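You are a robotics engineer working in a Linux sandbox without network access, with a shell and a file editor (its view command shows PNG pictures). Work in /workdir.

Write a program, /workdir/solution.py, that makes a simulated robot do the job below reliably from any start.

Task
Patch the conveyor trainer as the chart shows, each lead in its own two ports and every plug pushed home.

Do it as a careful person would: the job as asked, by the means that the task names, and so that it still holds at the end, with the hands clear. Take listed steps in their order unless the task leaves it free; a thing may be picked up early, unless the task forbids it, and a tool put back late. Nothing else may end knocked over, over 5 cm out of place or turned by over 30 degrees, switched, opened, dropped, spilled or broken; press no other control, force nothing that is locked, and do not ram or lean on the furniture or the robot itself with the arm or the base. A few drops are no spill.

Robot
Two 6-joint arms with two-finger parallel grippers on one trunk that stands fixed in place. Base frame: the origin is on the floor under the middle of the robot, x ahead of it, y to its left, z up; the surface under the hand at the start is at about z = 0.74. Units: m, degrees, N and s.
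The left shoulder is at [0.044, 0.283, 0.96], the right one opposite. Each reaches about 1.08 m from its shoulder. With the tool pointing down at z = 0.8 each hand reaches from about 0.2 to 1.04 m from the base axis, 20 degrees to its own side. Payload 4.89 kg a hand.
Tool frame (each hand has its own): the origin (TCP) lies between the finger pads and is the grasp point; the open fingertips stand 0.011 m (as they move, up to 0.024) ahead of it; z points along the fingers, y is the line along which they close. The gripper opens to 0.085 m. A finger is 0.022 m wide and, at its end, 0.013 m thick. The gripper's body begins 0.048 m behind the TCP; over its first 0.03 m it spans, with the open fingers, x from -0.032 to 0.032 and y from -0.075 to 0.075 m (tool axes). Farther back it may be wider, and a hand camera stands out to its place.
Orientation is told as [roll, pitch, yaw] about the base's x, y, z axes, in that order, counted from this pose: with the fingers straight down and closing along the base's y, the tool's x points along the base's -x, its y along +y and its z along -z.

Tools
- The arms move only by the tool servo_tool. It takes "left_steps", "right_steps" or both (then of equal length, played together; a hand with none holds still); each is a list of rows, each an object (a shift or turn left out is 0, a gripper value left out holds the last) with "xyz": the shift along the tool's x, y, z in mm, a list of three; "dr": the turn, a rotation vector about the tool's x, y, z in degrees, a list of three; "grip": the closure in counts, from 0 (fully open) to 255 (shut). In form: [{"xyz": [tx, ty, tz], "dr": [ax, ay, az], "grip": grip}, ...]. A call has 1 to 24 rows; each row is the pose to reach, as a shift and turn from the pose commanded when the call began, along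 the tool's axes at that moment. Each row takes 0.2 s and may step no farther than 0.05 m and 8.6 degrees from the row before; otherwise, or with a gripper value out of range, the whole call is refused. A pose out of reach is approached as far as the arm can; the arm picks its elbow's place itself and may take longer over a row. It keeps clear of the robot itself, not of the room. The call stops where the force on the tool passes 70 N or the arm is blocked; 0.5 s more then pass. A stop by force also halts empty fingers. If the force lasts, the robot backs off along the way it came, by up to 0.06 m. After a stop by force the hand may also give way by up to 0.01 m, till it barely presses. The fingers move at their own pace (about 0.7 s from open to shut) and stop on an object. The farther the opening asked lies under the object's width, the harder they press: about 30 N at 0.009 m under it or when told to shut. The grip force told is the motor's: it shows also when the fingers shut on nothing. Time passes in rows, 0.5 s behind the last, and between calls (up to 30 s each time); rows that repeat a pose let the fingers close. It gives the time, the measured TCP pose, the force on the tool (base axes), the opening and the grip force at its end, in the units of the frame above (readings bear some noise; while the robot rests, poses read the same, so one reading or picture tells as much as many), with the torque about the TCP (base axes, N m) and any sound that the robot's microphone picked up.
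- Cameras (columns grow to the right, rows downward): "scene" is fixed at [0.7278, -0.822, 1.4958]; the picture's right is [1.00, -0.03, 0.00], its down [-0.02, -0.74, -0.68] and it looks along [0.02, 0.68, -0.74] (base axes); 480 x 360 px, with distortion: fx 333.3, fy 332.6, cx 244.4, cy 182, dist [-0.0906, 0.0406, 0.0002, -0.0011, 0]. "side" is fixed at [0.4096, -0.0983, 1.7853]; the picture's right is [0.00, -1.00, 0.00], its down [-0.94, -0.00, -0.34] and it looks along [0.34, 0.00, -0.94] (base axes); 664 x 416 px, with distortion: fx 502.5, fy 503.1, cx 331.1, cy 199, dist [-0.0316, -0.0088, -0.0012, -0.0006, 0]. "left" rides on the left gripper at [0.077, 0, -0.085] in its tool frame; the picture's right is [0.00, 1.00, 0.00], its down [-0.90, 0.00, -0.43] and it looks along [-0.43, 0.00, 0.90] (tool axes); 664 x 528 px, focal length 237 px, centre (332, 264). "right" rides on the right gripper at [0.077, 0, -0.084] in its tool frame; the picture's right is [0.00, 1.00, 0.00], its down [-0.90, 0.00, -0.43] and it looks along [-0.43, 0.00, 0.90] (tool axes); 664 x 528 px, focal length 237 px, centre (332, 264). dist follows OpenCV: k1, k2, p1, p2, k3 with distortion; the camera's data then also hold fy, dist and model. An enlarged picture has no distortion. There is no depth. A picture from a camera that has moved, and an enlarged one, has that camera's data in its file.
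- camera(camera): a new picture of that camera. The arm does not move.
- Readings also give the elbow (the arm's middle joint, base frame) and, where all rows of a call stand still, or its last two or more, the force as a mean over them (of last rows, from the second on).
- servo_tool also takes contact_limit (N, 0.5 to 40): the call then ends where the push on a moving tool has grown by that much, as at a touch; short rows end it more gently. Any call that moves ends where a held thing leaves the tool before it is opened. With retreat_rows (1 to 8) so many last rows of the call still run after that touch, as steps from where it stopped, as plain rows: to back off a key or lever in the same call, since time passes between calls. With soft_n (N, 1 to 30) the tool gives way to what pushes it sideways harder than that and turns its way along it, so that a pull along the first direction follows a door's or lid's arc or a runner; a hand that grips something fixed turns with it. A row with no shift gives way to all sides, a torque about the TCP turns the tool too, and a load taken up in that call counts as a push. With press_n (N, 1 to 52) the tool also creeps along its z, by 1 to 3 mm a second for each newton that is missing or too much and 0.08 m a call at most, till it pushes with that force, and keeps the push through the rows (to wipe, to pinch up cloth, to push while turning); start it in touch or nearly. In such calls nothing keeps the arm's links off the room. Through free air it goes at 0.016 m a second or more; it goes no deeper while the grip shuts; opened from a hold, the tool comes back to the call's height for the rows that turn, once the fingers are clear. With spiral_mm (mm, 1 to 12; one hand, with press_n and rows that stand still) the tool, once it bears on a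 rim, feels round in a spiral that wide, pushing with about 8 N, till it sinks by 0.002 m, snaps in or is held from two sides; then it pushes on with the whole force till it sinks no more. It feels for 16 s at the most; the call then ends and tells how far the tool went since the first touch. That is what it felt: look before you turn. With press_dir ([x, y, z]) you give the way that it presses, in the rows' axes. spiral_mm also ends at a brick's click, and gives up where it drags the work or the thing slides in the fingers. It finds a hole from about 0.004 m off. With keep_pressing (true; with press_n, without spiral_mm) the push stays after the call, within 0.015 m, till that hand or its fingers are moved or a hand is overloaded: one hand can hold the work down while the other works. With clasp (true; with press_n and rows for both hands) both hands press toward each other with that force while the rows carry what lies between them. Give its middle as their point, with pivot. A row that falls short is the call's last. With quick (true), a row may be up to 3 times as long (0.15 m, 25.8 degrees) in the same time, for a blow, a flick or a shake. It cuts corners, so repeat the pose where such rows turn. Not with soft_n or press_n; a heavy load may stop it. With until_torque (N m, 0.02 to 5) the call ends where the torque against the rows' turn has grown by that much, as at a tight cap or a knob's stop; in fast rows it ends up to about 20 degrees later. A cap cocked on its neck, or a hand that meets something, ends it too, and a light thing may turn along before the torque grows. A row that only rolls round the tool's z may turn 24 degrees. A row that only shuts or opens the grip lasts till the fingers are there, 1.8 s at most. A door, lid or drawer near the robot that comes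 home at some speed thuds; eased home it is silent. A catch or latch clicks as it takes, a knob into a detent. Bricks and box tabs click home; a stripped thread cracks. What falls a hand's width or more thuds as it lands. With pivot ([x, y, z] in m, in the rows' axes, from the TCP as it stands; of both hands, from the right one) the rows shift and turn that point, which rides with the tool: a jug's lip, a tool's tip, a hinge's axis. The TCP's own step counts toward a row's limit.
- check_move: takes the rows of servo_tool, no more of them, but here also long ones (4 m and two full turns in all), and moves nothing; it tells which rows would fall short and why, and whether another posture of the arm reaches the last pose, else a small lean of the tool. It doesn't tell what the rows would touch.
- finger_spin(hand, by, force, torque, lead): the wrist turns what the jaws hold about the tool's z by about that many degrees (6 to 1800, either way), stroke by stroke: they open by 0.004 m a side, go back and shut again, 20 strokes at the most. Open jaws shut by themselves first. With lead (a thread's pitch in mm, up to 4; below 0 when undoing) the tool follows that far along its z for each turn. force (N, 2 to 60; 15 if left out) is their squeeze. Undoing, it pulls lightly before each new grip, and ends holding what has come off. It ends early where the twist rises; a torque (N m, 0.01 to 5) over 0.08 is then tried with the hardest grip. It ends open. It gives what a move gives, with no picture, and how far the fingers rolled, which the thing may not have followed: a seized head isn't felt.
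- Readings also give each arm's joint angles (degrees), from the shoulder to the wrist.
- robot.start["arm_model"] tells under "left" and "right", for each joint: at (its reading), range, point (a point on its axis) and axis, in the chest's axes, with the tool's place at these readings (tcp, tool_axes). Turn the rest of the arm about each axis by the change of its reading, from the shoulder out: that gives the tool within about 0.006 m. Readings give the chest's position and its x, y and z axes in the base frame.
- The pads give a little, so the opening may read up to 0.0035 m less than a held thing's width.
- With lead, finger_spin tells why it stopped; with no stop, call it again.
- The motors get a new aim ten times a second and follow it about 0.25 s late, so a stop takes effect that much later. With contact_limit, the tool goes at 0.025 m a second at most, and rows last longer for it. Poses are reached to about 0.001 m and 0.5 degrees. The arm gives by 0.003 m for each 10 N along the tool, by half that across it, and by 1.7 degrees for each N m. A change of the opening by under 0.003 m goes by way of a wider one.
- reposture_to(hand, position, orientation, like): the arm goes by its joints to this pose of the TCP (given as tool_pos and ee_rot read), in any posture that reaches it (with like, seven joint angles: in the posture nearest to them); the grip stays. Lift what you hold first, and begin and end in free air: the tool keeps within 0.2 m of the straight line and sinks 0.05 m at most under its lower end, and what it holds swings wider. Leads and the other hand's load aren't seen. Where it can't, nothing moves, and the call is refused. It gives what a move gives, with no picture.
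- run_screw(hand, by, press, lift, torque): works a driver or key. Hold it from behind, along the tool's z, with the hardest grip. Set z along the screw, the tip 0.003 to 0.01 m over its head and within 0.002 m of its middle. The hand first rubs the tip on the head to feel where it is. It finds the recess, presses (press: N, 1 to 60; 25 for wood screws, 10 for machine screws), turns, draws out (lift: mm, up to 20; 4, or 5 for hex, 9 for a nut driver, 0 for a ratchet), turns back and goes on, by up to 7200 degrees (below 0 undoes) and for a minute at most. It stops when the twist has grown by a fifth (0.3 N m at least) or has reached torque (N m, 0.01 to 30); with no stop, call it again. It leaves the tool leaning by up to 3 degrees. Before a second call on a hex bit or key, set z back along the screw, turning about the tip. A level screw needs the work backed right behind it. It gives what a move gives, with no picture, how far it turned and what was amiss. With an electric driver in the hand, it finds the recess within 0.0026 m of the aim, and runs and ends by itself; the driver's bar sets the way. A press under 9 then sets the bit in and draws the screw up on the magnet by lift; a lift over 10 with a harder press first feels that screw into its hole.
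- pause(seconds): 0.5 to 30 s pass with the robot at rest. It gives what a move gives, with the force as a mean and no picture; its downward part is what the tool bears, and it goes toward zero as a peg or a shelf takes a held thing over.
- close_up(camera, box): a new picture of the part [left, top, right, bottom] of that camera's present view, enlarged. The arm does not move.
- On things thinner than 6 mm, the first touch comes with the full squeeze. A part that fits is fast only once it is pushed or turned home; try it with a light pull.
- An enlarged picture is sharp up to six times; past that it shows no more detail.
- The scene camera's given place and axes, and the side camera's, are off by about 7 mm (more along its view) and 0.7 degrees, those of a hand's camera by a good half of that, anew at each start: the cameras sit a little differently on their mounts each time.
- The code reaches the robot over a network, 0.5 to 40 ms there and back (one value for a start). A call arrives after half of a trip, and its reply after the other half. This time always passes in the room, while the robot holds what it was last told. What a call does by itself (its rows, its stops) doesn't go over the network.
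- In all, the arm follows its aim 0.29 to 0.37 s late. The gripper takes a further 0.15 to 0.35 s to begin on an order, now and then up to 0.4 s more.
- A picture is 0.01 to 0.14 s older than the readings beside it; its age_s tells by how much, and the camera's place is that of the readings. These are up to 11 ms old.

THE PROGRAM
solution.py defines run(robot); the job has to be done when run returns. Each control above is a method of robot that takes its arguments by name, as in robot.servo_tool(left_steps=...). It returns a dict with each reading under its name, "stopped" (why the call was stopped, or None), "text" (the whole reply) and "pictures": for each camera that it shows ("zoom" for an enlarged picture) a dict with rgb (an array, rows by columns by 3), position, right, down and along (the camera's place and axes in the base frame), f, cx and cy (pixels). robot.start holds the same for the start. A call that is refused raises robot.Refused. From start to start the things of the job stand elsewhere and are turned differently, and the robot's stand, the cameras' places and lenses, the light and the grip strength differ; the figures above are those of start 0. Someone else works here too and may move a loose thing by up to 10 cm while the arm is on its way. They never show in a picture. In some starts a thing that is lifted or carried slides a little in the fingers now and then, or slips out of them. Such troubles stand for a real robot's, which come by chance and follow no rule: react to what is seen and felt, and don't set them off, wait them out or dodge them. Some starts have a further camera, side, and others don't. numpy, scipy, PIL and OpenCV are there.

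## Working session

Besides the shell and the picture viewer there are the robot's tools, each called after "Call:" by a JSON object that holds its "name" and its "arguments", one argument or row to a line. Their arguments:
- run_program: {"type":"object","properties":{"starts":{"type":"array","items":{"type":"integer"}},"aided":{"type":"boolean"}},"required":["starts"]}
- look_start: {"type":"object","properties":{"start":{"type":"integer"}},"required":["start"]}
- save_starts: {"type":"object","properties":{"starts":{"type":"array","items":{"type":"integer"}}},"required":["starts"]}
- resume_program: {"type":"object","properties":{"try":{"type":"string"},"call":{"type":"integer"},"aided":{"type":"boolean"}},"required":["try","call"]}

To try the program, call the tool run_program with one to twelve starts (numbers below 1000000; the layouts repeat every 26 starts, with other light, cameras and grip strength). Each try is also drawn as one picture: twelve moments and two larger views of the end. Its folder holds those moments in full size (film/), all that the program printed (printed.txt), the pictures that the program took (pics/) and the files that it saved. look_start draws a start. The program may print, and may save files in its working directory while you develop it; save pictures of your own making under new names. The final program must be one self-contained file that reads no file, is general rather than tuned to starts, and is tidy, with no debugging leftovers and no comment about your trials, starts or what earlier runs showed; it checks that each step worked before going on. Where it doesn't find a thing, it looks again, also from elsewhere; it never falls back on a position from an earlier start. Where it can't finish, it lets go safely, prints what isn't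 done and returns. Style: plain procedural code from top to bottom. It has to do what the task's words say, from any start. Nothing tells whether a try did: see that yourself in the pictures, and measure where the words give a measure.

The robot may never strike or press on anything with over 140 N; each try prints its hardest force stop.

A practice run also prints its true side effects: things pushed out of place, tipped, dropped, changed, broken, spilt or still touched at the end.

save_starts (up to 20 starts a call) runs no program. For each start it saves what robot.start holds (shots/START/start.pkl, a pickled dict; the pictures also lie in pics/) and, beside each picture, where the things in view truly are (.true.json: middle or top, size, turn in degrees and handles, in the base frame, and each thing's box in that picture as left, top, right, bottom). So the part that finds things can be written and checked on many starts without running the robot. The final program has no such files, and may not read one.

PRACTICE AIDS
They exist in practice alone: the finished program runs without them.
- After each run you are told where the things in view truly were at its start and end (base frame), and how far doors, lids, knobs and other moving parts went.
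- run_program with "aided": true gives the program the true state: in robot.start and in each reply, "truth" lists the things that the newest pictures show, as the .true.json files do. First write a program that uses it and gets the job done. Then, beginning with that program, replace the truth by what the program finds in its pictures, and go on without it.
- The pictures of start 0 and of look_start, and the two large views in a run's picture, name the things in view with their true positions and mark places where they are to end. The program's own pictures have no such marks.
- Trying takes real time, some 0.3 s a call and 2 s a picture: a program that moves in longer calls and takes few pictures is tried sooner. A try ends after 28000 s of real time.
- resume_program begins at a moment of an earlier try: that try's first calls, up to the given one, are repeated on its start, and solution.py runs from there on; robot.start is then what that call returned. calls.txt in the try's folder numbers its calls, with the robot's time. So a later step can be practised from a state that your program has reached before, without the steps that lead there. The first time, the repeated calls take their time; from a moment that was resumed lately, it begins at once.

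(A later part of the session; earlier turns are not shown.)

```bash
cd /workdir && wc -l dev/core.py && cat dev/core.py | sed -n 1,420p
```

```text
1271 dev/core.py
"""Patch the conveyor trainer: plug each lead into the two ports that the chart gives it."""
from types import SimpleNamespace

import cv2
import numpy as np
from scipy.optimize import least_squares, linear_sum_assignment
from scipy.spatial.transform import Rotation

UP = np.array([0.0, 0.0, 1.0])
HANDS = ("left", "right")
SIDE = {"left": 1, "right": -1}
OTHER = {"left": "right", "right": "left"}

# The arm: base, links, wrist offsets, and the wrist's centre behind the TCP.
ARM_BASE = np.array([0.06, 0.42, 0.96])
UPPER_ARM, FOREARM, WRIST_SIDE, WRIST_LINK, WRIST_BACK = 0.425, 0.392, 0.134, 0.1, 0.242

# The hand, in tool axes: fingertips, camera, and balls (x, y, z, radius) that cover the rest.
TIP_AHEAD, PAD_HALF, FINGER = 0.024, 0.011, 0.013
CAMERA_PLACE = np.array([0.077, 0.0, -0.0845])
CAMERA_AXES = np.array([[0, 1, 0], [-0.9026, 0, -0.4305], [-0.4305, 0, 0.9026]]).T
HAND_BALLS = np.array([[x, s * y, z, r] for s in (1, -1) for x, y, z, r in (
    (0, 0.018, 0.013, 0.010), (0, 0.019, -0.006, 0.012), (0, 0.034, -0.025, 0.014),
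    (0, 0.066, -0.044, 0.013), (0, 0.063, -0.065, 0.014), (0, 0.055, -0.085, 0.015),
    (0, 0.015, -0.045, 0.021), (0, 0.012, -0.078, 0.031))]
    + [[0, 0, -0.125, 0.042], [0, 0, -0.17, 0.042], [0, 0, -0.242, 0.065],
       [0.055, 0, -0.107, 0.010], [0.08, 0, -0.094, 0.018]])
OPEN, AJAR, NARROW, SHUT = 0, 178, 198, 255
EMPTY, THIN, THICK = 0.001, 0.0095, 0.0138  # a plug's body reads between the last two openings

# A plug, from its front face: the pin ahead of it, the body and the cable's sleeve behind it.
PIN, BODY, SLEEVE, RADIUS, CABLE = 0.0135, 0.028, 0.009, 0.006, 0.25

# The trainer, in its own axes (x to its back, y to its left, z from its top): front row first.
PORTS = np.array([[(row - 0.5) * 0.062, (2 - i) * 0.064, 0] for row in (0, 1) for i in range(5)])
PORT_RADIUS, BOX_HEIGHT = 0.009, 0.0364
BOX_BLOCKS = np.array([[[-0.074, -0.168, -0.1], [0.074, 0.168, 0]],
                       [[0.074, -0.076, -0.1], [0.108, 0.076, 0.035]],
                       [[0.15, -0.35, -0.1], [0.5, 0.35, 0.25]]])
PLUG_BLOCK = np.array([[-0.012, -0.012, 0], [0.012, 0.012, 0.04]])

TUG = 5  # the pull, in newtons, at which a cable counts as caught
MOST_TUGS = 10  # a lead that has been caught this often is left alone
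PROUD = 0.001  # a plug that stands higher than this over its port isn't home
COLOURS = ("red", "green", "blue", "yellow", "white")

S = SimpleNamespace()  # what the program has learnt of the robot and the scene


class Setback(Exception):
    """A step did not work; the hands are cleared and the scene is looked at anew."""


# ---------------------------------------------------------------- geometry

def unit(v):
    return v / np.linalg.norm(v, axis=-1, keepdims=True)


def turn(rotvec):
    return Rotation.from_rotvec(rotvec).as_matrix()


def heading(azimuth):
    return np.array([np.cos(np.radians(azimuth)), np.sin(np.radians(azimuth)), 0.0])


def azimuth_of(v):
    return np.degrees(np.arctan2(v[1], v[0])) % 360


def unwrapped(angle, near):
    return near + (angle - near + 180) % 360 - 180


def attitude(azimuth, lean):
    """Tool axes with the camera toward azimuth and the wrist leaning that way by lean degrees."""
    out, c, s = heading(azimuth), np.cos(np.radians(lean)), np.sin(np.radians(lean))
    return np.column_stack([c * out - s * UP, [out[1], -out[0], 0], -s * out - c * UP])


def slack(hand, pose):
    """How much farther the arm could stretch at this pose; below 0 where it can't take it."""
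    place, azimuth, lean = pose
    x, _, z = attitude(azimuth, lean).T
    wrist = place - WRIST_BACK * z - ARM_BASE * [1, SIDE[hand], 1]
    bearing = np.arctan2(wrist[1], wrist[0]) + SIDE[hand] * np.arcsin(WRIST_SIDE / np.hypot(*wrist[:2]))
    across = np.array([-np.sin(bearing), np.cos(bearing), 0])
    link = unit(np.cross(z, across))
    if abs(z @ across) > 0.92 or x @ link > 0.96:
        return -1.0
    span = wrist - WRIST_LINK * link + SIDE[hand] * WRIST_SIDE * across
    return UPPER_ARM + FOREARM - 0.004 - np.linalg.norm(span)


def within_reach(hand, pose):
    """The pose, drawn toward the arm's base as far as it takes to reach it."""
    for _ in range(3):
        lack = -slack(hand, pose)
        if 0 < lack < 0.5:
            pose = shifted(pose, lack * unit((ARM_BASE * [1, SIDE[hand], 1] - pose[0]) * [1, 1, 0]))
    return pose


def between(a, b, step=0.04, twist=7.0):
    """Poses (place, azimuth, lean) in even steps from a to b."""
    angle = np.hypot(b[1] - a[1], b[2] - a[2])
    n = int(np.ceil(max(np.linalg.norm(b[0] - a[0]) / step, angle / twist, 1)))
    return [tuple(u + (v - u) * i / n for u, v in zip(a, b)) for i in range(1, n + 1)]


def shifted(pose, by):
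    return pose[0] + by, pose[1], pose[2]


def to_box(points):
    return (points - S.box) @ S.box_axes


def port_place(port):
    return S.box + S.box_axes @ PORTS[port]


def missing(colour):
    """The ports of a lead that are still empty."""
    return [port for port in S.chart[colour] if port not in S.seated]


def floor_under(points):
    """The height of what lies under these points: the trainer or the table."""
    local = to_box(points)[..., :2]
    over = np.all((local > BOX_BLOCKS[0, 0, :2]) & (local < BOX_BLOCKS[0, 1, :2]), axis=-1)
    return np.where(over, S.box[2], S.table)


# ---------------------------------------------------------------- moving

def tool(hand):
    angles = Rotation.from_euler("xyz", S.reading[hand + "_ee_rot"], degrees=True).as_matrix()
    return np.array(S.reading[hand + "_tool_pos"]), angles * [-1, 1, -1]


def where(hand):
    place, axes = tool(hand)
    azimuth = unwrapped(azimuth_of(axes[:, 1]) + 90, S.azimuth[hand])
    return place, azimuth, np.degrees(np.arctan2(-axes[:, 2] @ heading(azimuth), -axes[2, 2]))


def servo(hand, rows, **options):
    S.reading = S.robot.servo_tool(**{hand + "_steps": rows}, **options)
    return S.reading


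def check_hold():
    """Notice a plug whose body has slid from between the pads, or that has left the fingers."""
    load = S.held
    width = S.reading[load.hand + "_gripper_width"] if load else np.inf
    if width < EMPTY:
        S.held = None
        raise Setback(f"the {load.colour} plug has slipped out of the fingers")
    if width < THIN and not load.slid:
        load.slid = True
        raise Setback(f"the {load.colour} plug has slid in the fingers")


def twist_to(axes, pose):
    return Rotation.from_matrix(axes.T @ attitude(*pose[1:])).as_rotvec(degrees=True)


def level_hand(hand):
    """Take out any roll that a halted move has left."""
    roll = twist_to(tool(hand)[1], where(hand))
    n = int(np.linalg.norm(roll) / 7) + 1
    if np.linalg.norm(roll) > 1.4:
        servo(hand, [{"dr": (roll * i / n).tolist()} for i in range(1, n + 1)])


def move(hand, *goals, step=0.04, grip=None, **options):
    """Go through the goals. Returns why the arm stopped early, or None."""
    level_hand(hand)
    poses = [where(hand)]
    for a, b in zip((poses[0],) + goals, goals):
        for pose in between(a, b, step):
            poses += between(poses[-1], within_reach(hand, pose), 0.045, 8)
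    for first in range(1, len(poses), 24):
        part, (place, axes) = poses[first:first + 24], tool(hand)
        rows = [{"xyz": (1000 * axes.T @ (p[0] - place)).tolist(), "dr": twist_to(axes, p).tolist()} for p in part]
        if grip is not None:
            rows[0]["grip"] = grip
        stopped = servo(hand, rows, **options)["stopped"]
        place, axes = tool(hand)
        misses = [max(np.linalg.norm(p[0] - place) / 0.008, np.linalg.norm(twist_to(axes, p)) / 1.5) for p in part]
        S.azimuth[hand] = part[np.argmin(misses)][1]
        check_hold()
        if stopped or misses[-1] > 1:
            return stopped or "it fell short"
    return None


def travel(hand, *goals, **options):
    """A move that has to arrive."""
    stopped = move(hand, *goals, **options)
    if stopped:
        raise Setback(f"the {hand} hand did not arrive ({stopped})")


def set_grip(hand, grip):
    return servo(hand, [{"grip": grip}])[hand + "_gripper_width"]


def rest_pose(hand):
    return np.array([0.6, SIDE[hand] * 0.52, 1.04]), 180.0, 0.0


def fly(hand, goal, grip=OPEN):
    """Take an empty hand to a pose, over the cables where the straight way isn't free."""
    start, route = where(hand), [goal]
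    room = np.array([clearance(pose) for pose in between(start, goal, 0.02)])
    if room[:, 0].min() < min(room[0, 0], room[-1, 0], 0.02) - 0.002 or room[:, 1].max() > room[[0, -1], 1].max():
        route = [shifted(pose, UP * max(S.box[2] + 0.19 - pose[0][2], 0)) for pose in (start, goal)] + route
    return move(hand, *route, grip=grip)


def park(hand):
    for _ in range(2):
        if np.linalg.norm(where(hand)[0] - rest_pose(hand)[0]) > 0.02:
            fly(hand, rest_pose(hand))


def viewing_pose(target, azimuth, lean, distance, above=17):
    """The pose from which the camera has the target that many degrees above its axis, clear of the fingers."""
    ray = CAMERA_AXES @ [0, -np.sin(np.radians(above)), np.cos(np.radians(above))]
    return target - attitude(azimuth, lean) @ (CAMERA_PLACE + distance * ray), azimuth, lean


# ---------------------------------------------------------------- pictures

def place_camera(view, mount=None):
    mount = S.mount[view.hand] if mount is None else mount
    view.eye = view.place + view.axes @ (CAMERA_PLACE + mount[:3])
    view.frame = view.axes @ CAMERA_AXES @ turn(mount[3:])
    return view


def project(view, points):
    local = (points - view.eye) @ view.frame
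    return view.centre + view.f * local[..., :2] / np.maximum(local[..., 2:], 1e-3)


def on_level(view, pixels, z):
    rays = np.concatenate([(pixels - view.centre) / view.f, np.ones_like(pixels[..., :1])], -1) @ view.frame.T
    return view.eye + rays * ((z - view.eye[2]) / np.minimum(rays[..., 2:], -1e-3))


def look(hand, target=None, width=0.1):
    """A picture from a hand: whole, or enlarged to about that width round the target."""
    place, axes = tool(hand)
    view = place_camera(SimpleNamespace(hand=hand, place=place, axes=axes, tints={}, **S.lens[hand]))
    if target is None:
        picture = S.robot.camera(camera=hand)["pictures"][hand]
    else:
        size = np.minimum(max(view.f * width / np.linalg.norm(target - view.eye), 88), view.size)
        corner = np.clip(project(view, target) - size / 2, 0, view.size - size)
        box = [int(v) for v in (*corner, *(corner + size))]
        picture = S.robot.close_up(camera=hand, box=box)["pictures"]["zoom"]
    view.rgb, view.f = picture["rgb"].astype(np.float32), picture["f"]
    view.centre, view.size = np.array([picture["cx"], picture["cy"]]), np.array(view.rgb.shape[1::-1])
    return view


def sample(image, pixels):
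    pixels = np.clip(pixels, -9, 9999).astype(np.float32)
    return cv2.remap(image, pixels[..., 0], pixels[..., 1], cv2.INTER_LINEAR, borderMode=cv2.BORDER_REPLICATE)


def in_picture(view, pixels, margin=2):
    return np.all((pixels > margin) & (pixels < view.size - margin), axis=-1)


def grid(middle, down, right, rows, columns, pitch):
    i, j = np.mgrid[:rows, :columns]
    return middle + pitch * ((i - (rows - 1) / 2)[..., None] * down + (j - (columns - 1) / 2)[..., None] * right)


# ---------------------------------------------------------------- the trainer

def dark_discs(view, z):
    """Places on the level z where the picture shows a dark disc of a port's size."""
    points = grid(np.array([0.85, view.eye[1], z]), heading(180), heading(270), 400, 640, 0.00125)
    grey = sample(view.rgb.mean(2), project(view, points))
    r = 0.00125 * np.hypot(*np.mgrid[-10:11, -10:11])
    disc = np.clip((r - PORT_RADIUS) / 0.00125 + 0.5, 0, 1).astype(np.float32)
    match = cv2.matchTemplate(grey, disc, cv2.TM_CCOEFF_NORMED, mask=(r < 0.0126).astype(np.float32))
    match = np.nan_to_num(match, nan=0, posinf=0, neginf=0)
    peaks = (match == cv2.dilate(match, np.ones((15, 15)))) & (match > 0.6) & (match < 1)
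    return points[10:-10, 10:-10][peaks]


def find_lattice(discs):
    """The trainer's middle and axes that lay most ports on these discs, and how well."""
    best = (0, None, None)
    for yaw in np.radians(np.arange(-45, 46, 1.5)) if len(discs) else ():
        ports = PORTS @ turn(yaw * UP).T
        middles = (discs[:, None] - ports).reshape(-1, 3)
        gaps = np.linalg.norm((middles[:, None] + ports)[:, :, None] - discs, axis=-1).min(2)
        scores = np.clip(1.2 - gaps / 0.015, 0, 1).sum(1)
        if scores.max() > best[0]:
            best = (scores.max(), middles[scores.argmax()], turn(yaw * UP))
    return best


def port_pixel(view, place):
    """The pixel of a port's middle, from a circle fitted to its rim; None where the rim doesn't show."""
    spokes = np.array([heading(a) for a in range(0, 360, 8)])
    radii = np.arange(0.005, 0.0125, 0.000125)
    for _ in range(2):
        pixels = project(view, place + spokes[:, None] * radii[:, None])
        if not in_picture(view, pixels).all():
            return None
        rise = np.diff(cv2.GaussianBlur(sample(view.rgb.mean(2), pixels), (13, 1), 2.5), axis=1)
        rim = 1000 * spokes[:, :2] * radii[rise.argmax(1), None]
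        fit = least_squares(lambda v: np.linalg.norm(rim - v[:2], axis=1) - v[2], [0, 0, 1000 * PORT_RADIUS],
                            loss="cauchy", f_scale=0.3)
        place = place + np.append(fit.x[:2], 0) / 1000
    good = np.mean(np.abs(fit.fun) < 0.5) > 0.8 and abs(fit.x[2] / 1000 - PORT_RADIUS) < 0.001
    return project(view, place) if good else None


def sight_ports(view):
    """Note in the view which ports it shows, and where."""
    view.ports = {}
    discs = dark_discs(view, S.box[2])
    expected = S.box + PORTS @ S.box_axes.T
    gaps = discs[None] - expected[:, None]
    for port, gap in enumerate(gaps if len(discs) else ()):
        nearest = np.linalg.norm(gap, axis=1).argmin()
        pixel = port_pixel(view, discs[nearest]) if np.linalg.norm(gap[nearest]) < 0.025 else None
        if pixel is not None:
            view.ports[port] = pixel
    return len(view.ports)


def adjust(views):
    """Fit the trainer's place and both cameras' mounts to the ports seen. Returns the misfit in pixels."""
    def misfit(v):
        ports = v[:3] + PORTS @ turn(v[3] * UP).T
        parts = [[(v[2] - S.table - BOX_HEIGHT) / 0.0004], v[4:16] / np.tile([0.005] * 3 + [0.012] * 3, 2)]
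        pixels = []
        for view, noise in zip(views, v[16:].reshape(-1, 6)):
            moved = SimpleNamespace(**vars(view))
            moved.place, moved.axes = view.place + noise[:3], turn(noise[3:]) @ view.axes
            place_camera(moved, v[4:10] if view.hand == "left" else v[10:16])
            pixels.append((project(moved, ports[list(view.ports)]) - list(view.ports.values())).ravel() / 0.3)
            parts.append(noise / ([0.0005] * 3 + [0.0013] * 3))
        return np.concatenate(pixels + parts)

    guess = np.zeros(16 + 6 * len(views))
    guess[:4] = *S.box, np.radians(unwrapped(azimuth_of(S.box_axes[:, 0]), 0))
    fit = least_squares(misfit, least_squares(misfit, guess).x, loss="soft_l1", f_scale=2)
    S.box, S.box_axes = fit.x[:3], turn(fit.x[3] * UP)
    S.mount = {"left": fit.x[4:10], "right": fit.x[10:16]}
    return 0.3 * np.median(np.abs(fit.fun[:2 * sum(len(view.ports) for view in views)]))


def lookout(hand, shift=(0, 0)):
    return np.array([0.70 + shift[0], SIDE[hand] * (0.22 + shift[1]), 1.0]), 180.0, 12.0


def find_trainer():
    """Find the trainer, then view it from several sides to learn its place and how the cameras sit.

    Returns those views.
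    """
    for hand, shift in [(h, s) for s in ((0, -0.17), (-0.05, 0), (0.03, -0.3)) for h in HANDS]:
        park(OTHER[hand])
        move(hand, lookout(hand, shift))
        score, middle, axes = find_lattice(dark_discs(look(hand), S.table + BOX_HEIGHT))
        if score > 8.3:
            S.box, S.box_axes = middle, axes
            break
    else:
        raise Setback("the trainer is not to be seen")
    views = []
    for hand in (hand, OTHER[hand]):
        park(OTHER[hand])
        home = azimuth_of(ARM_BASE * [1, SIDE[hand], 1] - S.box)
        for swing, lean in ((0, 12), (-50, 28), (0, 40), (50, 28)):
            poses = [viewing_pose(S.box, home + k * swing, lean + more, 0.26)
                     for more in (0, 6, 12) for k in (1, 0.7, 0.4)]
            for pose in [p for p in poses if slack(hand, p) > 0.002][:1]:
                move(hand, pose)
                view = look(hand, S.box, 0.46)
                if sight_ports(view) >= 5:
                    views.append(view)
        if sum(view.hand == hand for view in views) < 3:
            raise Setback(f"the {hand} camera sees too little of the trainer")
    if adjust(views) > 0.5:
        raise Setback("the views of the trainer disagree")
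    S.table = S.box[2] - BOX_HEIGHT
    for hand in HANDS:
        view = place_camera(next(v for v in views if v.hand == hand))
        pixels = project(view, grid(S.box - S.box_axes @ [0.11, 0, BOX_HEIGHT], *S.box_axes.T[:2], 10, 60, 0.005))
        grey = np.median(sample(view.rgb, pixels)[in_picture(view, pixels)], axis=0)
        S.balance[hand] = (grey.mean() / grey * [0.97, 1.02, 1.01]).astype(np.float32)
    return [place_camera(view) for view in views]


# ---------------------------------------------------------------- the chart

def word(cell):
    """The dark writing in a cell, cut out and brought to one size, as a vector for comparing."""
    ink = 1 - (cell + 1) / (cv2.morphologyEx(cell, cv2.MORPH_CLOSE, np.ones((21, 21))) + 1)
    dark = ink > max(0.5 * np.percentile(ink, 97), 0.1)
    _, marks, boxes, _ = cv2.connectedComponentsWithStats(dark.astype(np.uint8))
    inner = (boxes[:, :2].min(1) > 0) & np.all(boxes[:, :2] + boxes[:, 2:4] < cell.shape[::-1], axis=1)
    letters = np.nonzero(inner & (boxes[:, 3] > 0.2 * len(cell)))[0]
    if not len(letters):
        return np.zeros(24 * 96)
    x, y, w, h = cv2.boundingRect(np.isin(marks, letters).astype(np.uint8))
    shape = cv2.GaussianBlur(cv2.resize(ink[y:y + h, x:x + w], (96, 24), interpolation=cv2.INTER_AREA), (0, 0), 1.2)
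```

```bash
cd /workdir && cat dev/core.py | sed -n 420,900p
```

```text
    shape = cv2.GaussianBlur(cv2.resize(ink[y:y + h, x:x + w], (96, 24), interpolation=cv2.INTER_AREA), (0, 0), 1.2)
    return unit((shape - shape.mean()).ravel() + 1e-9)


def port_labels(view):
    """The words beside the ports: behind those of the back row, before those of the front row."""
    back, left = S.box_axes.T[:2]
    cells = [grid(port_place(port) + back * (0.0215 if port >= 5 else -0.021), -back, -left, 60, 160, 0.0004)
             for port in range(len(PORTS))]
    return np.array([word(sample(view.rgb.mean(2), project(view, cell))) for cell in cells])


def bar_ends(view, colour):
    """The pixels of the two knobs of the chart's bar of a colour, the left one first; None where there is no bar."""
    _, marks, boxes, centres = cv2.connectedComponentsWithStats((tint(view, colour, 1.0) > 0.4).astype(np.uint8))
    behind = to_box(on_level(view, centres, S.table))[:, 0] > BOX_BLOCKS[2, 0, 0]
    areas = boxes[:, 4] * behind * (boxes[:, 2] > 2 * boxes[:, 3]) * (np.arange(len(boxes)) > 0)
    if areas.max() < 100:
        return None
    pixels = np.argwhere(marks == areas.argmax())[:, ::-1].astype(float)
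    way = np.linalg.eigh(np.cov(pixels.T))[1][:, 1]
    along = pixels @ way * -np.sign(way[0])
    along = (along - along.min()) / np.ptp(along)
    return np.array([pixels[along < 0.16].mean(0), pixels[along > 0.84].mean(0)])


def decipher(view, labels):
    """Match the words at the ends of each bar with the ports' labels; the view stands on its head.

    Returns the likeness of the worst match and each colour's two ports.
    """
    bars = {colour: bar_ends(view, colour) for colour in COLOURS if colour != "white"}
    readings = [(0, None)]
    for white in range(5) if all(ends is not None for ends in bars.values()) else ():
        rows = sorted(bars, key=lambda colour: -bars[colour][:, 1].mean())
        rows.insert(white, "white")
        flat = np.array([(u, rows.index(colour)) for colour in bars for u in (0.0, 1.0)])
        warp = cv2.findHomography(flat, np.vstack(list(bars.values())))[0]
        if warp is not None:
            cells = [np.stack(np.meshgrid(np.linspace(*span, 160), row + np.linspace(-0.45, 0.45, 60)), -1)
                     for row in range(5) for span in ((-0.92, -0.11), (1.11, 1.82))]
            words = np.array([word(sample(view.rgb.mean(2), cv2.perspectiveTransform(c, warp))) for c in cells])
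            likeness = np.max([words @ seen.T for seen in labels], axis=0)
            matched, ports = linear_sum_assignment(-likeness)
            readings.append((likeness[matched, ports].min(), dict(zip(rows, np.sort(ports.reshape(5, 2)).tolist()))))
    return max(readings, key=lambda reading: reading[0])


def read_chart(views):
    """Each lead's two ports, in the order of work: the ends of the back row last, as they stay open from the side."""
    labels = [port_labels(view) for view in views]
    for aside, distance in ((0, 0.45), (0.12, 0.42), (-0.12, 0.42), (0, 0.6)):
        for hand in (views[-1].hand, OTHER[views[-1].hand]):
            park(OTHER[hand])
            target = S.box + S.box_axes @ [0.25, aside, 0.09]
            fly(hand, viewing_pose(target, 180, 40, distance, 16))
            likeness, chart = decipher(look(hand, target, 1.7 * distance), labels)
            if likeness > 0.75:
                return dict(sorted(chart.items(), key=lambda lead: (lead[1][1] in (5, 9), -lead[1][1])))
    raise Setback("the chart can't be read")


# ---------------------------------------------------------------- the plugs

def outline_table():
    """Points of a plug's outline in mm: behind the face, sideways, toward the rim; then their outward normals."""
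    coloured, metal = [], []
    for s in (1, -1):
        coloured += [(t, s * 6.2, 0, s, 0) for t in np.linspace(1.5, 25, 8)]
        coloured += [(0, s * k, np.sqrt(38 - k * k), 0, 1) for k in (2.6, 3.2, 3.8, 4.4)]
        coloured += [(27.9, s * 5.1, -3, 0, -1)]
        coloured += [(t, s * k, 0, s, 0) for t, k in ((31, 3.7), (35, 3.3), (39, 2), (42, 2))]
        metal += [(-t, s * 1.8, 0, s, 0) for t in np.linspace(2, 11, 6)] + [(-13.4, s * 0.4, 0, 0, 1)]
    return [np.array(rows) * [0.001, 0.001, 0.001, 1, 1] for rows in (coloured, coloured + metal)]


COLOURED_OUTLINE, WHOLE_OUTLINE = outline_table()


def tint(view, colour, blur=0.0):
    """A map of how much each pixel has of a lead's colour, about 1 more on the lead than beside it."""
    if (colour, 0.0) not in view.tints:
        r, g, b = np.moveaxis(view.rgb * S.balance[view.hand], 2, 0)
        light = (r + g + b + 60) / 3
        if colour == "white":
            value = np.log(np.minimum(np.minimum(r, g), b) + 20) / 0.3
        else:
            lead, start, full = {"red": (r - np.maximum(g, b), 0.1, 0.8),
                                 "green": (np.minimum(g - r, 1.6 * (g - b)), 0.1, 0.5),
                                 "blue": (b - np.maximum(r, g), 0.1, 0.45),
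                                 "yellow": (np.minimum(r, g) - b, 0.3, 0.75)}[colour]
            value = np.clip((lead / light - start) / (full - start), 0, 1)
        view.tints[colour, 0.0] = value.astype(np.float32)
    if (colour, blur) not in view.tints:
        view.tints[colour, blur] = cv2.GaussianBlur(view.tints[colour, 0.0], (0, 0), blur)
    return view.tints[colour, blur]


def outline(view, faces, axes, table):
    """Outline points and normals in space for plugs with these front faces and pin directions."""
    sight = unit(faces - BODY / 2 * axes - view.eye)
    side = unit(np.cross(axes, sight))
    ahead, rim = np.cross(sight, side), np.cross(side, axes)
    rim = rim * np.sign(np.sum(rim * ahead, -1, keepdims=True))
    points = faces[:, None] + table[:, :3] @ np.stack([-axes, side, rim], axis=1)
    return points, table[:, 3:] @ np.stack([side, ahead], axis=1)


def colour_steps(view, colour, points, normals, reach):
    """How far each outline point has the lead's colour just inside it and not just outside."""
    blur = round(0.6 * reach * view.f / np.linalg.norm(points[0, 0] - view.eye)) or 0.5
    image = tint(view, colour, float(blur))
    inner, outer = project(view, points - reach * normals), project(view, points + reach * normals)
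    return np.tanh(1.5 * (sample(image, inner) - sample(image, outer))) * in_picture(view, outer)


def edge_steps(view, points, normals, reach):
    """How far each outline point lies on an edge, of any colours, that runs the outline's way."""
    size = reach * view.f / np.linalg.norm(points[0, 0] - view.eye)
    blur = max(round(0.5 * size), 1)
    if ("log", blur) not in view.tints:
        view.tints["log", blur] = cv2.GaussianBlur(np.log(view.rgb + 25), (0, 0), blur)
    pixels = project(view, points)
    across = size * unit(project(view, points + reach * normals) - pixels)
    image = view.tints["log", blur]
    over, along = (np.linalg.norm(sample(image, pixels + d) - sample(image, pixels - d), axis=-1)
                   for d in (across, across[..., ::-1] * [1, -1]))
    return (over - along) / (over + along + 0.12)


def plug_match(view, colour, faces, axes, reach):
    return colour_steps(view, colour, *outline(view, faces, axes, COLOURED_OUTLINE), reach).mean(1)


def climb(score, start, spread, reaches, count=240):
    """Cross-entropy search for the parameters with the best score, from coarse outlines to fine ones."""
    mean, cover = np.array(start, float), np.diag(np.square(spread))
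    for reach in reaches:
        for _ in range(5):
            tries = S.random.multivariate_normal(mean, cover, count)
            best = tries[np.argsort(-score(tries, reach))[:count // 10]]
            cover = 0.3 * cover + 0.7 * (best - mean).T @ (best - mean) / len(best)
            mean = best.mean(0)
    return mean, float(score(mean[None], reaches[-1])[0])


def fit_view(view, colour, plug, place_spread, angle_spread, reaches):
    """The pose near plug's that fits one view best."""
    sight = unit(middle(plug) - view.eye)
    side = unit(np.cross(plug.axis, sight))
    shifts, leans = np.array([side, np.cross(sight, side), sight]), np.array([side, np.cross(side, plug.axis)])
    spread = np.array([place_spread] * 3 + [angle_spread] * 2)

    def poses(v):
        axes = unit(plug.axis + v[:, 3:] @ leans)
        return middle(plug) + v[:, :3] @ shifts + BODY / 2 * axes, axes

    def score(v, reach):
        return plug_match(view, colour, *poses(v), reach) - 0.005 * np.sum((v / spread) ** 2, axis=1)

    faces, axes = poses(climb(score, np.zeros(5), spread, reaches)[0][None])
    return SimpleNamespace(face=faces[0], axis=axes[0], view=view,
                           score=plug_match(view, colour, faces, axes, max(reaches[-1], 0.001))[0])


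def underside(plug):
    """The lowest of the points on which a plug can rest."""
    ends = plug.face + np.outer([PIN, 0, -BODY], plug.axis)
    ends[:, 2] -= np.array([0.001, RADIUS, RADIUS]) * np.hypot(*plug.axis[:2])
    return ends[ends[:, 2].argmin()]


def triangulate(fits, errors):
    """The pose that agrees best with the fits of several views, each aimed with that error."""
    weights, planes = [], np.zeros((3, 3))
    for fit, error in zip(fits, errors):
        ray = middle(fit) - fit.view.eye
        along = np.outer(unit(ray), unit(ray))
        weights.append((np.eye(3) - along) / error ** 2 + along / (0.04 ** 2 * ray @ ray))
        side = unit(np.cross(fit.axis, ray))
        planes += np.outer(side, side) / 0.01 ** 2 + (np.eye(3) - np.outer(fit.axis, fit.axis)) / 0.2 ** 2
    axis = np.linalg.eigh(planes)[1][:, 0]
    plug = SimpleNamespace(axis=axis * np.sign(axis @ fits[-1].axis), fits=fits)
    weight, pull = sum(weights), sum(w @ middle(fit) for w, fit in zip(weights, fits))
    plug.face = np.linalg.solve(weight, pull) + BODY / 2 * plug.axis
    misses = [np.linalg.norm(np.cross(middle(plug) - fit.view.eye, unit(middle(fit) - fit.view.eye))) for fit in fits]
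    gap = underside(plug)[2] - floor_under(underside(plug))
    if gap < 0.0035:
        rest = np.outer(UP, UP) / 0.0004 ** 2
        plug.face = np.linalg.solve(weight + rest, pull + rest @ (middle(plug) - gap * UP)) + BODY / 2 * plug.axis
    plug.score = min(fit.score for fit in fits) * (max(misses) < 0.006)
    return plug


def middle(plug):
    return plug.face - BODY / 2 * plug.axis


def standing(port, height=0.0):
    return SimpleNamespace(face=port_place(port) + height * UP, axis=-UP)


def spot_plugs(view, colour):
    """Rough poses of the plugs of a colour that lie loose in a wide view, best first."""
    size = view.f * RADIUS / (view.eye[2] - S.table)
    blobs = tint(view, colour, round(0.6 * size, 1)) - tint(view, colour, round(2 * size, 1))
    rows, columns = np.nonzero((blobs == cv2.dilate(blobs, np.ones((5, 5)))) & (blobs > 0.15))
    pixels = np.column_stack([columns, rows]).astype(float)
    for port in S.seated:
        stem = project(view, port_place(port) + np.outer(np.linspace(0, BODY + SLEEVE, 6), UP))
        pixels = pixels[np.linalg.norm(pixels[:, None] - stem, axis=2).min(1) > 1.5 * size]
    high = on_level(view, pixels, S.box[2] + RADIUS)
    seeds = np.where(floor_under(high)[:, None] > S.table, high, on_level(view, pixels, S.table + RADIUS))
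    local = to_box(seeds)
    seeds = seeds[(local[:, 0] > -0.33) & (local[:, 0] < 0.15) & (np.abs(local[:, 1]) < 0.7)]
    if not len(seeds):
        return []
    axes = np.array([heading(a) for a in range(0, 360, 15) for _ in range(3)])
    faces = seeds[:, None] + np.tile([0.007, 0.014, 0.021], 24)[:, None] * axes
    scores = np.array([plug_match(view, colour, f, axes, 0.003) for f in faces])
    found = []
    for i in np.argsort(-scores.max(1))[:12]:
        plug = SimpleNamespace(face=faces[i, scores[i].argmax()], axis=axes[scores[i].argmax()])
        if scores[i].max() > 0.25 and all(np.linalg.norm(middle(plug) - middle(p)) > 0.012 for p in found):
            found.append(fit_view(view, colour, plug, 0.003, 0.12, (0.0025, 0.0015)))
    return sorted(found, key=lambda plug: -plug.score)


def survey(colour):
    """Rough poses of a lead's loose plugs, from a wide view of each hand; from other places after a setback."""
    S.survey, found = [], []
    for hand in sorted(HANDS, key=lambda h: SIDE[h] * where(h)[0][1]):
        fly(hand, lookout(hand, [(0, 0), (0.06, -0.06), (-0.04, 0.14)][S.setbacks % 3]))
        S.survey.append(look(hand))
        found += spot_plugs(S.survey[-1], colour)
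    tied = [port_place(port) for port in S.chart[colour] if port in S.seated]
    plugs = []
    for plug in sorted(found, key=lambda plug: -plug.score):
        if (plug.score > 0.4 and all(np.linalg.norm(middle(plug) - middle(p)) > 0.025 for p in plugs)
                and all(np.linalg.norm(middle(plug) - place) < CABLE + 0.04 for place in tied)):
            plug.fits = [plug]
            plugs.append(plug)
    return plugs


def covered(views, points, but):
    """How far loose leads of other colours than that one lie at each of these points, from 0 to 1."""
    total, count = 0, 0
    for view in views:
        pixels, cover = project(view, points), 0
        for colour in COLOURS:
            if colour != but and missing(colour):
                values = sample(tint(view, colour, 0.5), pixels)
                values -= np.percentile(values, 80) * (colour == "white")
                cover = np.maximum(cover, np.clip(5 * values - 1.5, 0, 1))
        total, count = total + cover * in_picture(view, pixels), count + in_picture(view, pixels)
    return total / np.maximum(count, 1)


def in_sight(eye, target):
    """Whether the trainer and the plugs in it stay out of the line of sight."""
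    line = to_box(target + np.linspace(0.03, 1, 100)[:, None] * (eye - target) - RADIUS / 2 * UP)
    blocks = [*BOX_BLOCKS, *(PORTS[port] + PLUG_BLOCK for port in S.seated)]
    return not any(np.all((line > low) & (line < high), axis=1).any() for low, high in blocks)


def eye_at(pose):
    return pose[0] + attitude(*pose[1:]) @ CAMERA_PLACE


def is_free(hand, pose):
    hard, soft = clearance(pose)
    return slack(hand, pose) > 0.004 and hard > 0.02 and soft == 0


def measure_plug(hand, colour, plug):
    """The pose of a loose plug from two enlarged views that stand well apart; None where they show no such plug."""
    target, fits = middle(plug), []
    poses = [viewing_pose(target, azimuth, lean, distance) for azimuth in range(90, 271, 20)
             for lean, distance in ((-8, 0.29), (14, 0.27), (33, 0.27), (20, 0.36))]
    poses = [pose for pose in poses if is_free(hand, pose) and in_sight(eye_at(pose), target)]
    normals = [np.cross(plug.axis, eye_at(pose) - target) / np.linalg.norm(eye_at(pose) - target) ** 1.3
               for pose in poses]
    pairs = [(np.linalg.norm(np.cross(normals[i], normals[j])) - abs(poses[i][1] - poses[j][1]) / 2000
              + S.random.uniform(0, 0.03), i, j) for i in range(len(poses)) for j in range(i)]
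    if not pairs:
        return None
    for i in sorted(max(pairs)[1:], key=lambda i: abs(poses[i][1] - where(hand)[1])):
        fly(hand, poses[i])
        fits.append(fit_view(look(hand, target, 0.13), colour, plug, 0.007, 0.25, (0.005, 0.003, 0.0015, 0.0007)))
        if fits[-1].score < 0.45:
            return None
    plug = triangulate(fits, [0.001, 0.001])
    return plug if plug.score > (0.7 if colour == "white" else 0.5) else None


def align(view, port):
    """Shift the view's eye till the port lies where the picture shows it. Returns the shift."""
    place = port_place(port)
    sight = unit(place - view.eye)
    side = unit(np.cross(sight, UP))
    shifts = np.array([side, np.cross(side, sight)])
    spokes = np.array([heading(a) for a in range(0, 360, 8)])
    normals = unit(np.cross(sight, np.cross(UP, spokes)))
    grey = cv2.GaussianBlur(np.log(view.rgb.max(2) + 25), (0, 0), 1.5)

    def score(v, reach):
        rim = (place + v @ shifts)[:, None] + PORT_RADIUS * spokes
        outer, inner = (sample(grey, project(view, rim + k * reach * normals)) for k in (1, -1))
        return np.tanh((outer - inner) / 0.3).mean(1)

    shift, match = climb(score, np.zeros(2), [0.002, 0.002], (0.0012, 0.0005))
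    shift = -shift @ shifts if match > 0.45 and np.linalg.norm(shift) < 0.006 else np.zeros(3)
    view.eye = view.eye + shift
    return shift


def outline_steps(view, colour, points, normals, reach):
    """The evidence for each point of the whole outline, from edges and from the colour."""
    steps = edge_steps(view, points, normals, reach) - 0.2
    if colour != "white":
        n = len(COLOURED_OUTLINE)
        steps[:, :n] += 0.5 * colour_steps(view, colour, points[:, :n], normals[:, :n], reach) - 0.15
    return steps


def fit_held(view, colour, place, axes, guess):
    """The pose of the plug between the pads, in tool axes, from a view of its side."""
    eye = (view.eye - place) @ axes

    def poses(v):
        angles = np.radians(grasp_angle(guess)) + v[:, 2]
        pins = np.column_stack([np.sin(angles), 0 * angles, np.cos(angles)])
        return middle(guess) + v[:, :2] @ [[1, 0, 0], [0, 0, 1]] + BODY / 2 * pins, pins

    def score(v, reach):
        faces, pins = poses(v)
        points, normals = outline(view, place + faces @ axes.T, pins @ axes.T, WHOLE_OUTLINE)
        local, seen = (points - place) @ axes, 1
        for depth in (RADIUS, RADIUS + FINGER):
            crossing = local + (eye - local) * np.maximum(depth - local[..., 1:2] * np.sign(eye[1]), 0) / abs(eye[1])
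            outside = np.maximum(np.abs(crossing[..., 0]) - PAD_HALF, crossing[..., 2] - TIP_AHEAD)
            seen = seen * np.clip(outside / 0.001 - 0.3, 0, 1)
        return np.mean(outline_steps(view, colour, points, normals, reach) * seen, axis=1)

    spread = np.array([0.004, 0.004, 0.18])
    tries = S.random.normal(size=(5000, 3)) * spread
    starts = [np.zeros(3)]
    for start in tries[np.argsort(-score(tries, 0.001))[:60]]:
        if len(starts) < 6 and all(np.linalg.norm((start - other) / spread) > 0.6 for other in starts):
            starts.append(start)
    fits = [climb(score, start, spread / 4, (0.0008, 0.0004), 120) for start in starts]
    best, match = max(fits, key=lambda fit: fit[1] - 0.003 * np.sum((fit[0] / spread) ** 2))
    faces, pins = poses(best[None])
    return SimpleNamespace(face=faces[0], axis=pins[0], score=match)


def standing_height(view, colour, port):
    """How far a plug of that colour stands proud of the port; None where the view shows no such plug."""
    align(view, port)
    sight = unit(port_place(port) - view.eye)
    side = unit(np.cross(sight, UP))

    def score(v, reach):
        axes = unit(-UP + v[:, 2:] * side)
        faces = port_place(port) + v[:, :1] * side + v[:, 1:2] * UP
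        points, normals = outline(view, faces, axes, COLOURED_OUTLINE)
        return outline_steps(view, colour, points, normals, reach).mean(1)

    fits = [climb(score, [0, h, 0], [0.0007, 0.0015, 0.02], (0.0008, 0.0004), 100) for h in (0, 0.004, 0.008)]
    best, match = max(fits, key=lambda fit: fit[1])
    return best[1] if match > 0.1 and abs(best[0]) < 0.003 else None


# ---------------------------------------------------------------- planning

def loop_points(a, b):
    """Where a cable stands between two ports."""
    a, b = port_place(a), port_place(b)
    rise = np.sqrt(CABLE ** 2 - np.linalg.norm(b - a) ** 2) / 2.4
    t = np.linspace(0, np.pi, 17)[:, None]
    return a + (b - a) * (1 - np.cos(t)) / 2 + UP * (BODY + SLEEVE + rise * np.sin(t))


def clearance(pose, but=None):
    """The hand's least distance from solid things, and how deep it stands among the patched cables."""
    if S.box is None:
        return 1.0, 0.0
    centres, radii = pose[0] + HAND_BALLS[:, :3] @ attitude(*pose[1:]).T, HAND_BALLS[:, 3]
    local, hard, soft = to_box(centres), [], 0.0
    for low, high in BOX_BLOCKS:
        hard.append(np.linalg.norm(local - np.clip(local, low, high), axis=1) - radii)
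    hard.append(np.where(HAND_BALLS[:, 2] < 0, centres[:, 2] - radii - S.table, 1))
    for port in S.seated.keys() - {but}:
        stem = np.clip(local, PORTS[port], PORTS[port] + UP * (BODY + SLEEVE))
        hard.append(np.linalg.norm(local - stem, axis=1) - radii - RADIUS)
    for ports in S.chart.values():
        if but not in ports and all(port in S.seated for port in ports):
            gaps = np.linalg.norm(centres[:, None] - loop_points(*ports), axis=2) - radii[:, None]
            soft += np.maximum(0.015 - gaps.min(0), 0).sum()
    return np.min(hard), soft


def grasp_pose(plug, angle, azimuth):
    """The pose that takes a plug by the fingertips, the tool's z at that angle to its pin."""
    lean = angle - 90 + np.degrees(np.arctan2(-plug.axis[2], plug.axis @ heading(azimuth)))
    axes = attitude(azimuth, lean)
    across = unit(np.cross(axes[:, 1], plug.axis))
    corner = plug.face - (0.0045 + 2 * PAD_HALF * np.sin(np.radians(angle))) * plug.axis - 0.009 * across
    tips = corner + np.outer([0, 2 * PAD_HALF], axes[:, 0])
    corner = corner + across * max(floor_under(middle(plug)) - tips[:, 2].min(), 0) / max(across[2], 0.5)
    return corner - axes @ [-PAD_HALF, 0, TIP_AHEAD], azimuth, lean


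def in_tool(plug, place, axes):
    return SimpleNamespace(face=(plug.face - place) @ axes * [1, 0, 1], axis=unit(plug.axis @ axes * [1, 0, 1]))


def grasp_angle(held):
    return np.degrees(np.arctan2(held.axis[0], held.axis[2]))


def holding_pose(held, tip, azimuth, tilt=0):
    """The pose that has the held plug's tip at that place, its pin turned by tilt from straight down."""
    lean = grasp_angle(held) - tilt
    return tip - attitude(azimuth, lean) @ (held.face + PIN * held.axis), azimuth, lean


def plan_insertion(hand, held, port):
    """The cost and azimuth of the best way to lean the hand at a port."""
    options = [(np.inf, None)]
    easy = 180 - SIDE[hand] * (60 if port >= 5 else 10)
    for azimuth in 180 - SIDE[hand] * np.arange(-15.0, 86.0, 10):
        home = holding_pose(held, port_place(port) - PIN * UP, azimuth)
        room = min(slack(hand, home), slack(hand, shifted(home, 0.05 * UP)))
        if room > 0:
            hard, soft = clearance(home, port)
            if hard > 0.002:
                options.append((3 * soft + 10 * max(0.025 - room, 0) + abs(azimuth - easy) / 400, azimuth))
    return min(options, key=lambda option: option[0])


def usual_hold(port, angle=40):
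    place, azimuth, lean = grasp_pose(standing(port), angle, 180)
    return in_tool(standing(port), place, attitude(azimuth, lean))


def best_hand(port):
    """The cost, azimuth and hand of the best way to a port."""
    return min((plan_insertion(hand, usual_hold(port), port) + (hand,) for hand in HANDS), key=lambda way: way[0])


def crowding(views, colour, plug):
    """How much other leads lie where the fingers have to go beside a plug."""
    ahead = heading(azimuth_of(plug.axis))
    centre = middle(plug) - 0.005 * ahead
    centre[2] = floor_under(centre) + 0.004
    cover = covered(views, grid(centre, ahead, np.cross(UP, ahead), 18, 50, 0.001), colour)
    return min((cover[:, :18].sum() + cover[:, 32:].sum()) / 60, 1.5)


def plan_grasp(colour, plug, port):
    """The cheapest way to take a plug, for the port or only to lay it down better; None where there is none."""
    options, azimuth = [], azimuth_of(plug.axis)
    detour = min(best_hand(port)[0], 1) + 0.4
    burden = (crowding([fit.view for fit in plug.fits], colour, plug)
              + 0.4 * sum(np.linalg.norm(middle(plug) - place) < 0.015 for place in S.tried))
    for hand in HANDS:
        for angle in (35, 40, 45, 50, 55, 60, 70, 80, 90):
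            pose = grasp_pose(plug, angle, azimuth)
            room = min(slack(hand, pose), slack(hand, shifted(pose, 0.1 * UP)))
            hard, soft = clearance(pose)
            if room > 0 and hard > 0.003:
                cost = (burden + 3 * soft + 10 * max(0.025 - room, 0) + 15 * max(0.012 - hard, 0)
                        + abs(angle - (40 if port >= 5 else 48)) / 150)
                held = in_tool(plug, pose[0], attitude(*pose[1:]))
                onward = plan_insertion(hand, held, port)[0] if angle <= 60 else np.inf
                options.append(SimpleNamespace(cost=cost + min(onward, detour), direct=onward < detour,
                                               hand=hand, angle=angle, azimuth=azimuth, plug=plug))
    return min(options, key=lambda option: option.cost, default=None)
```

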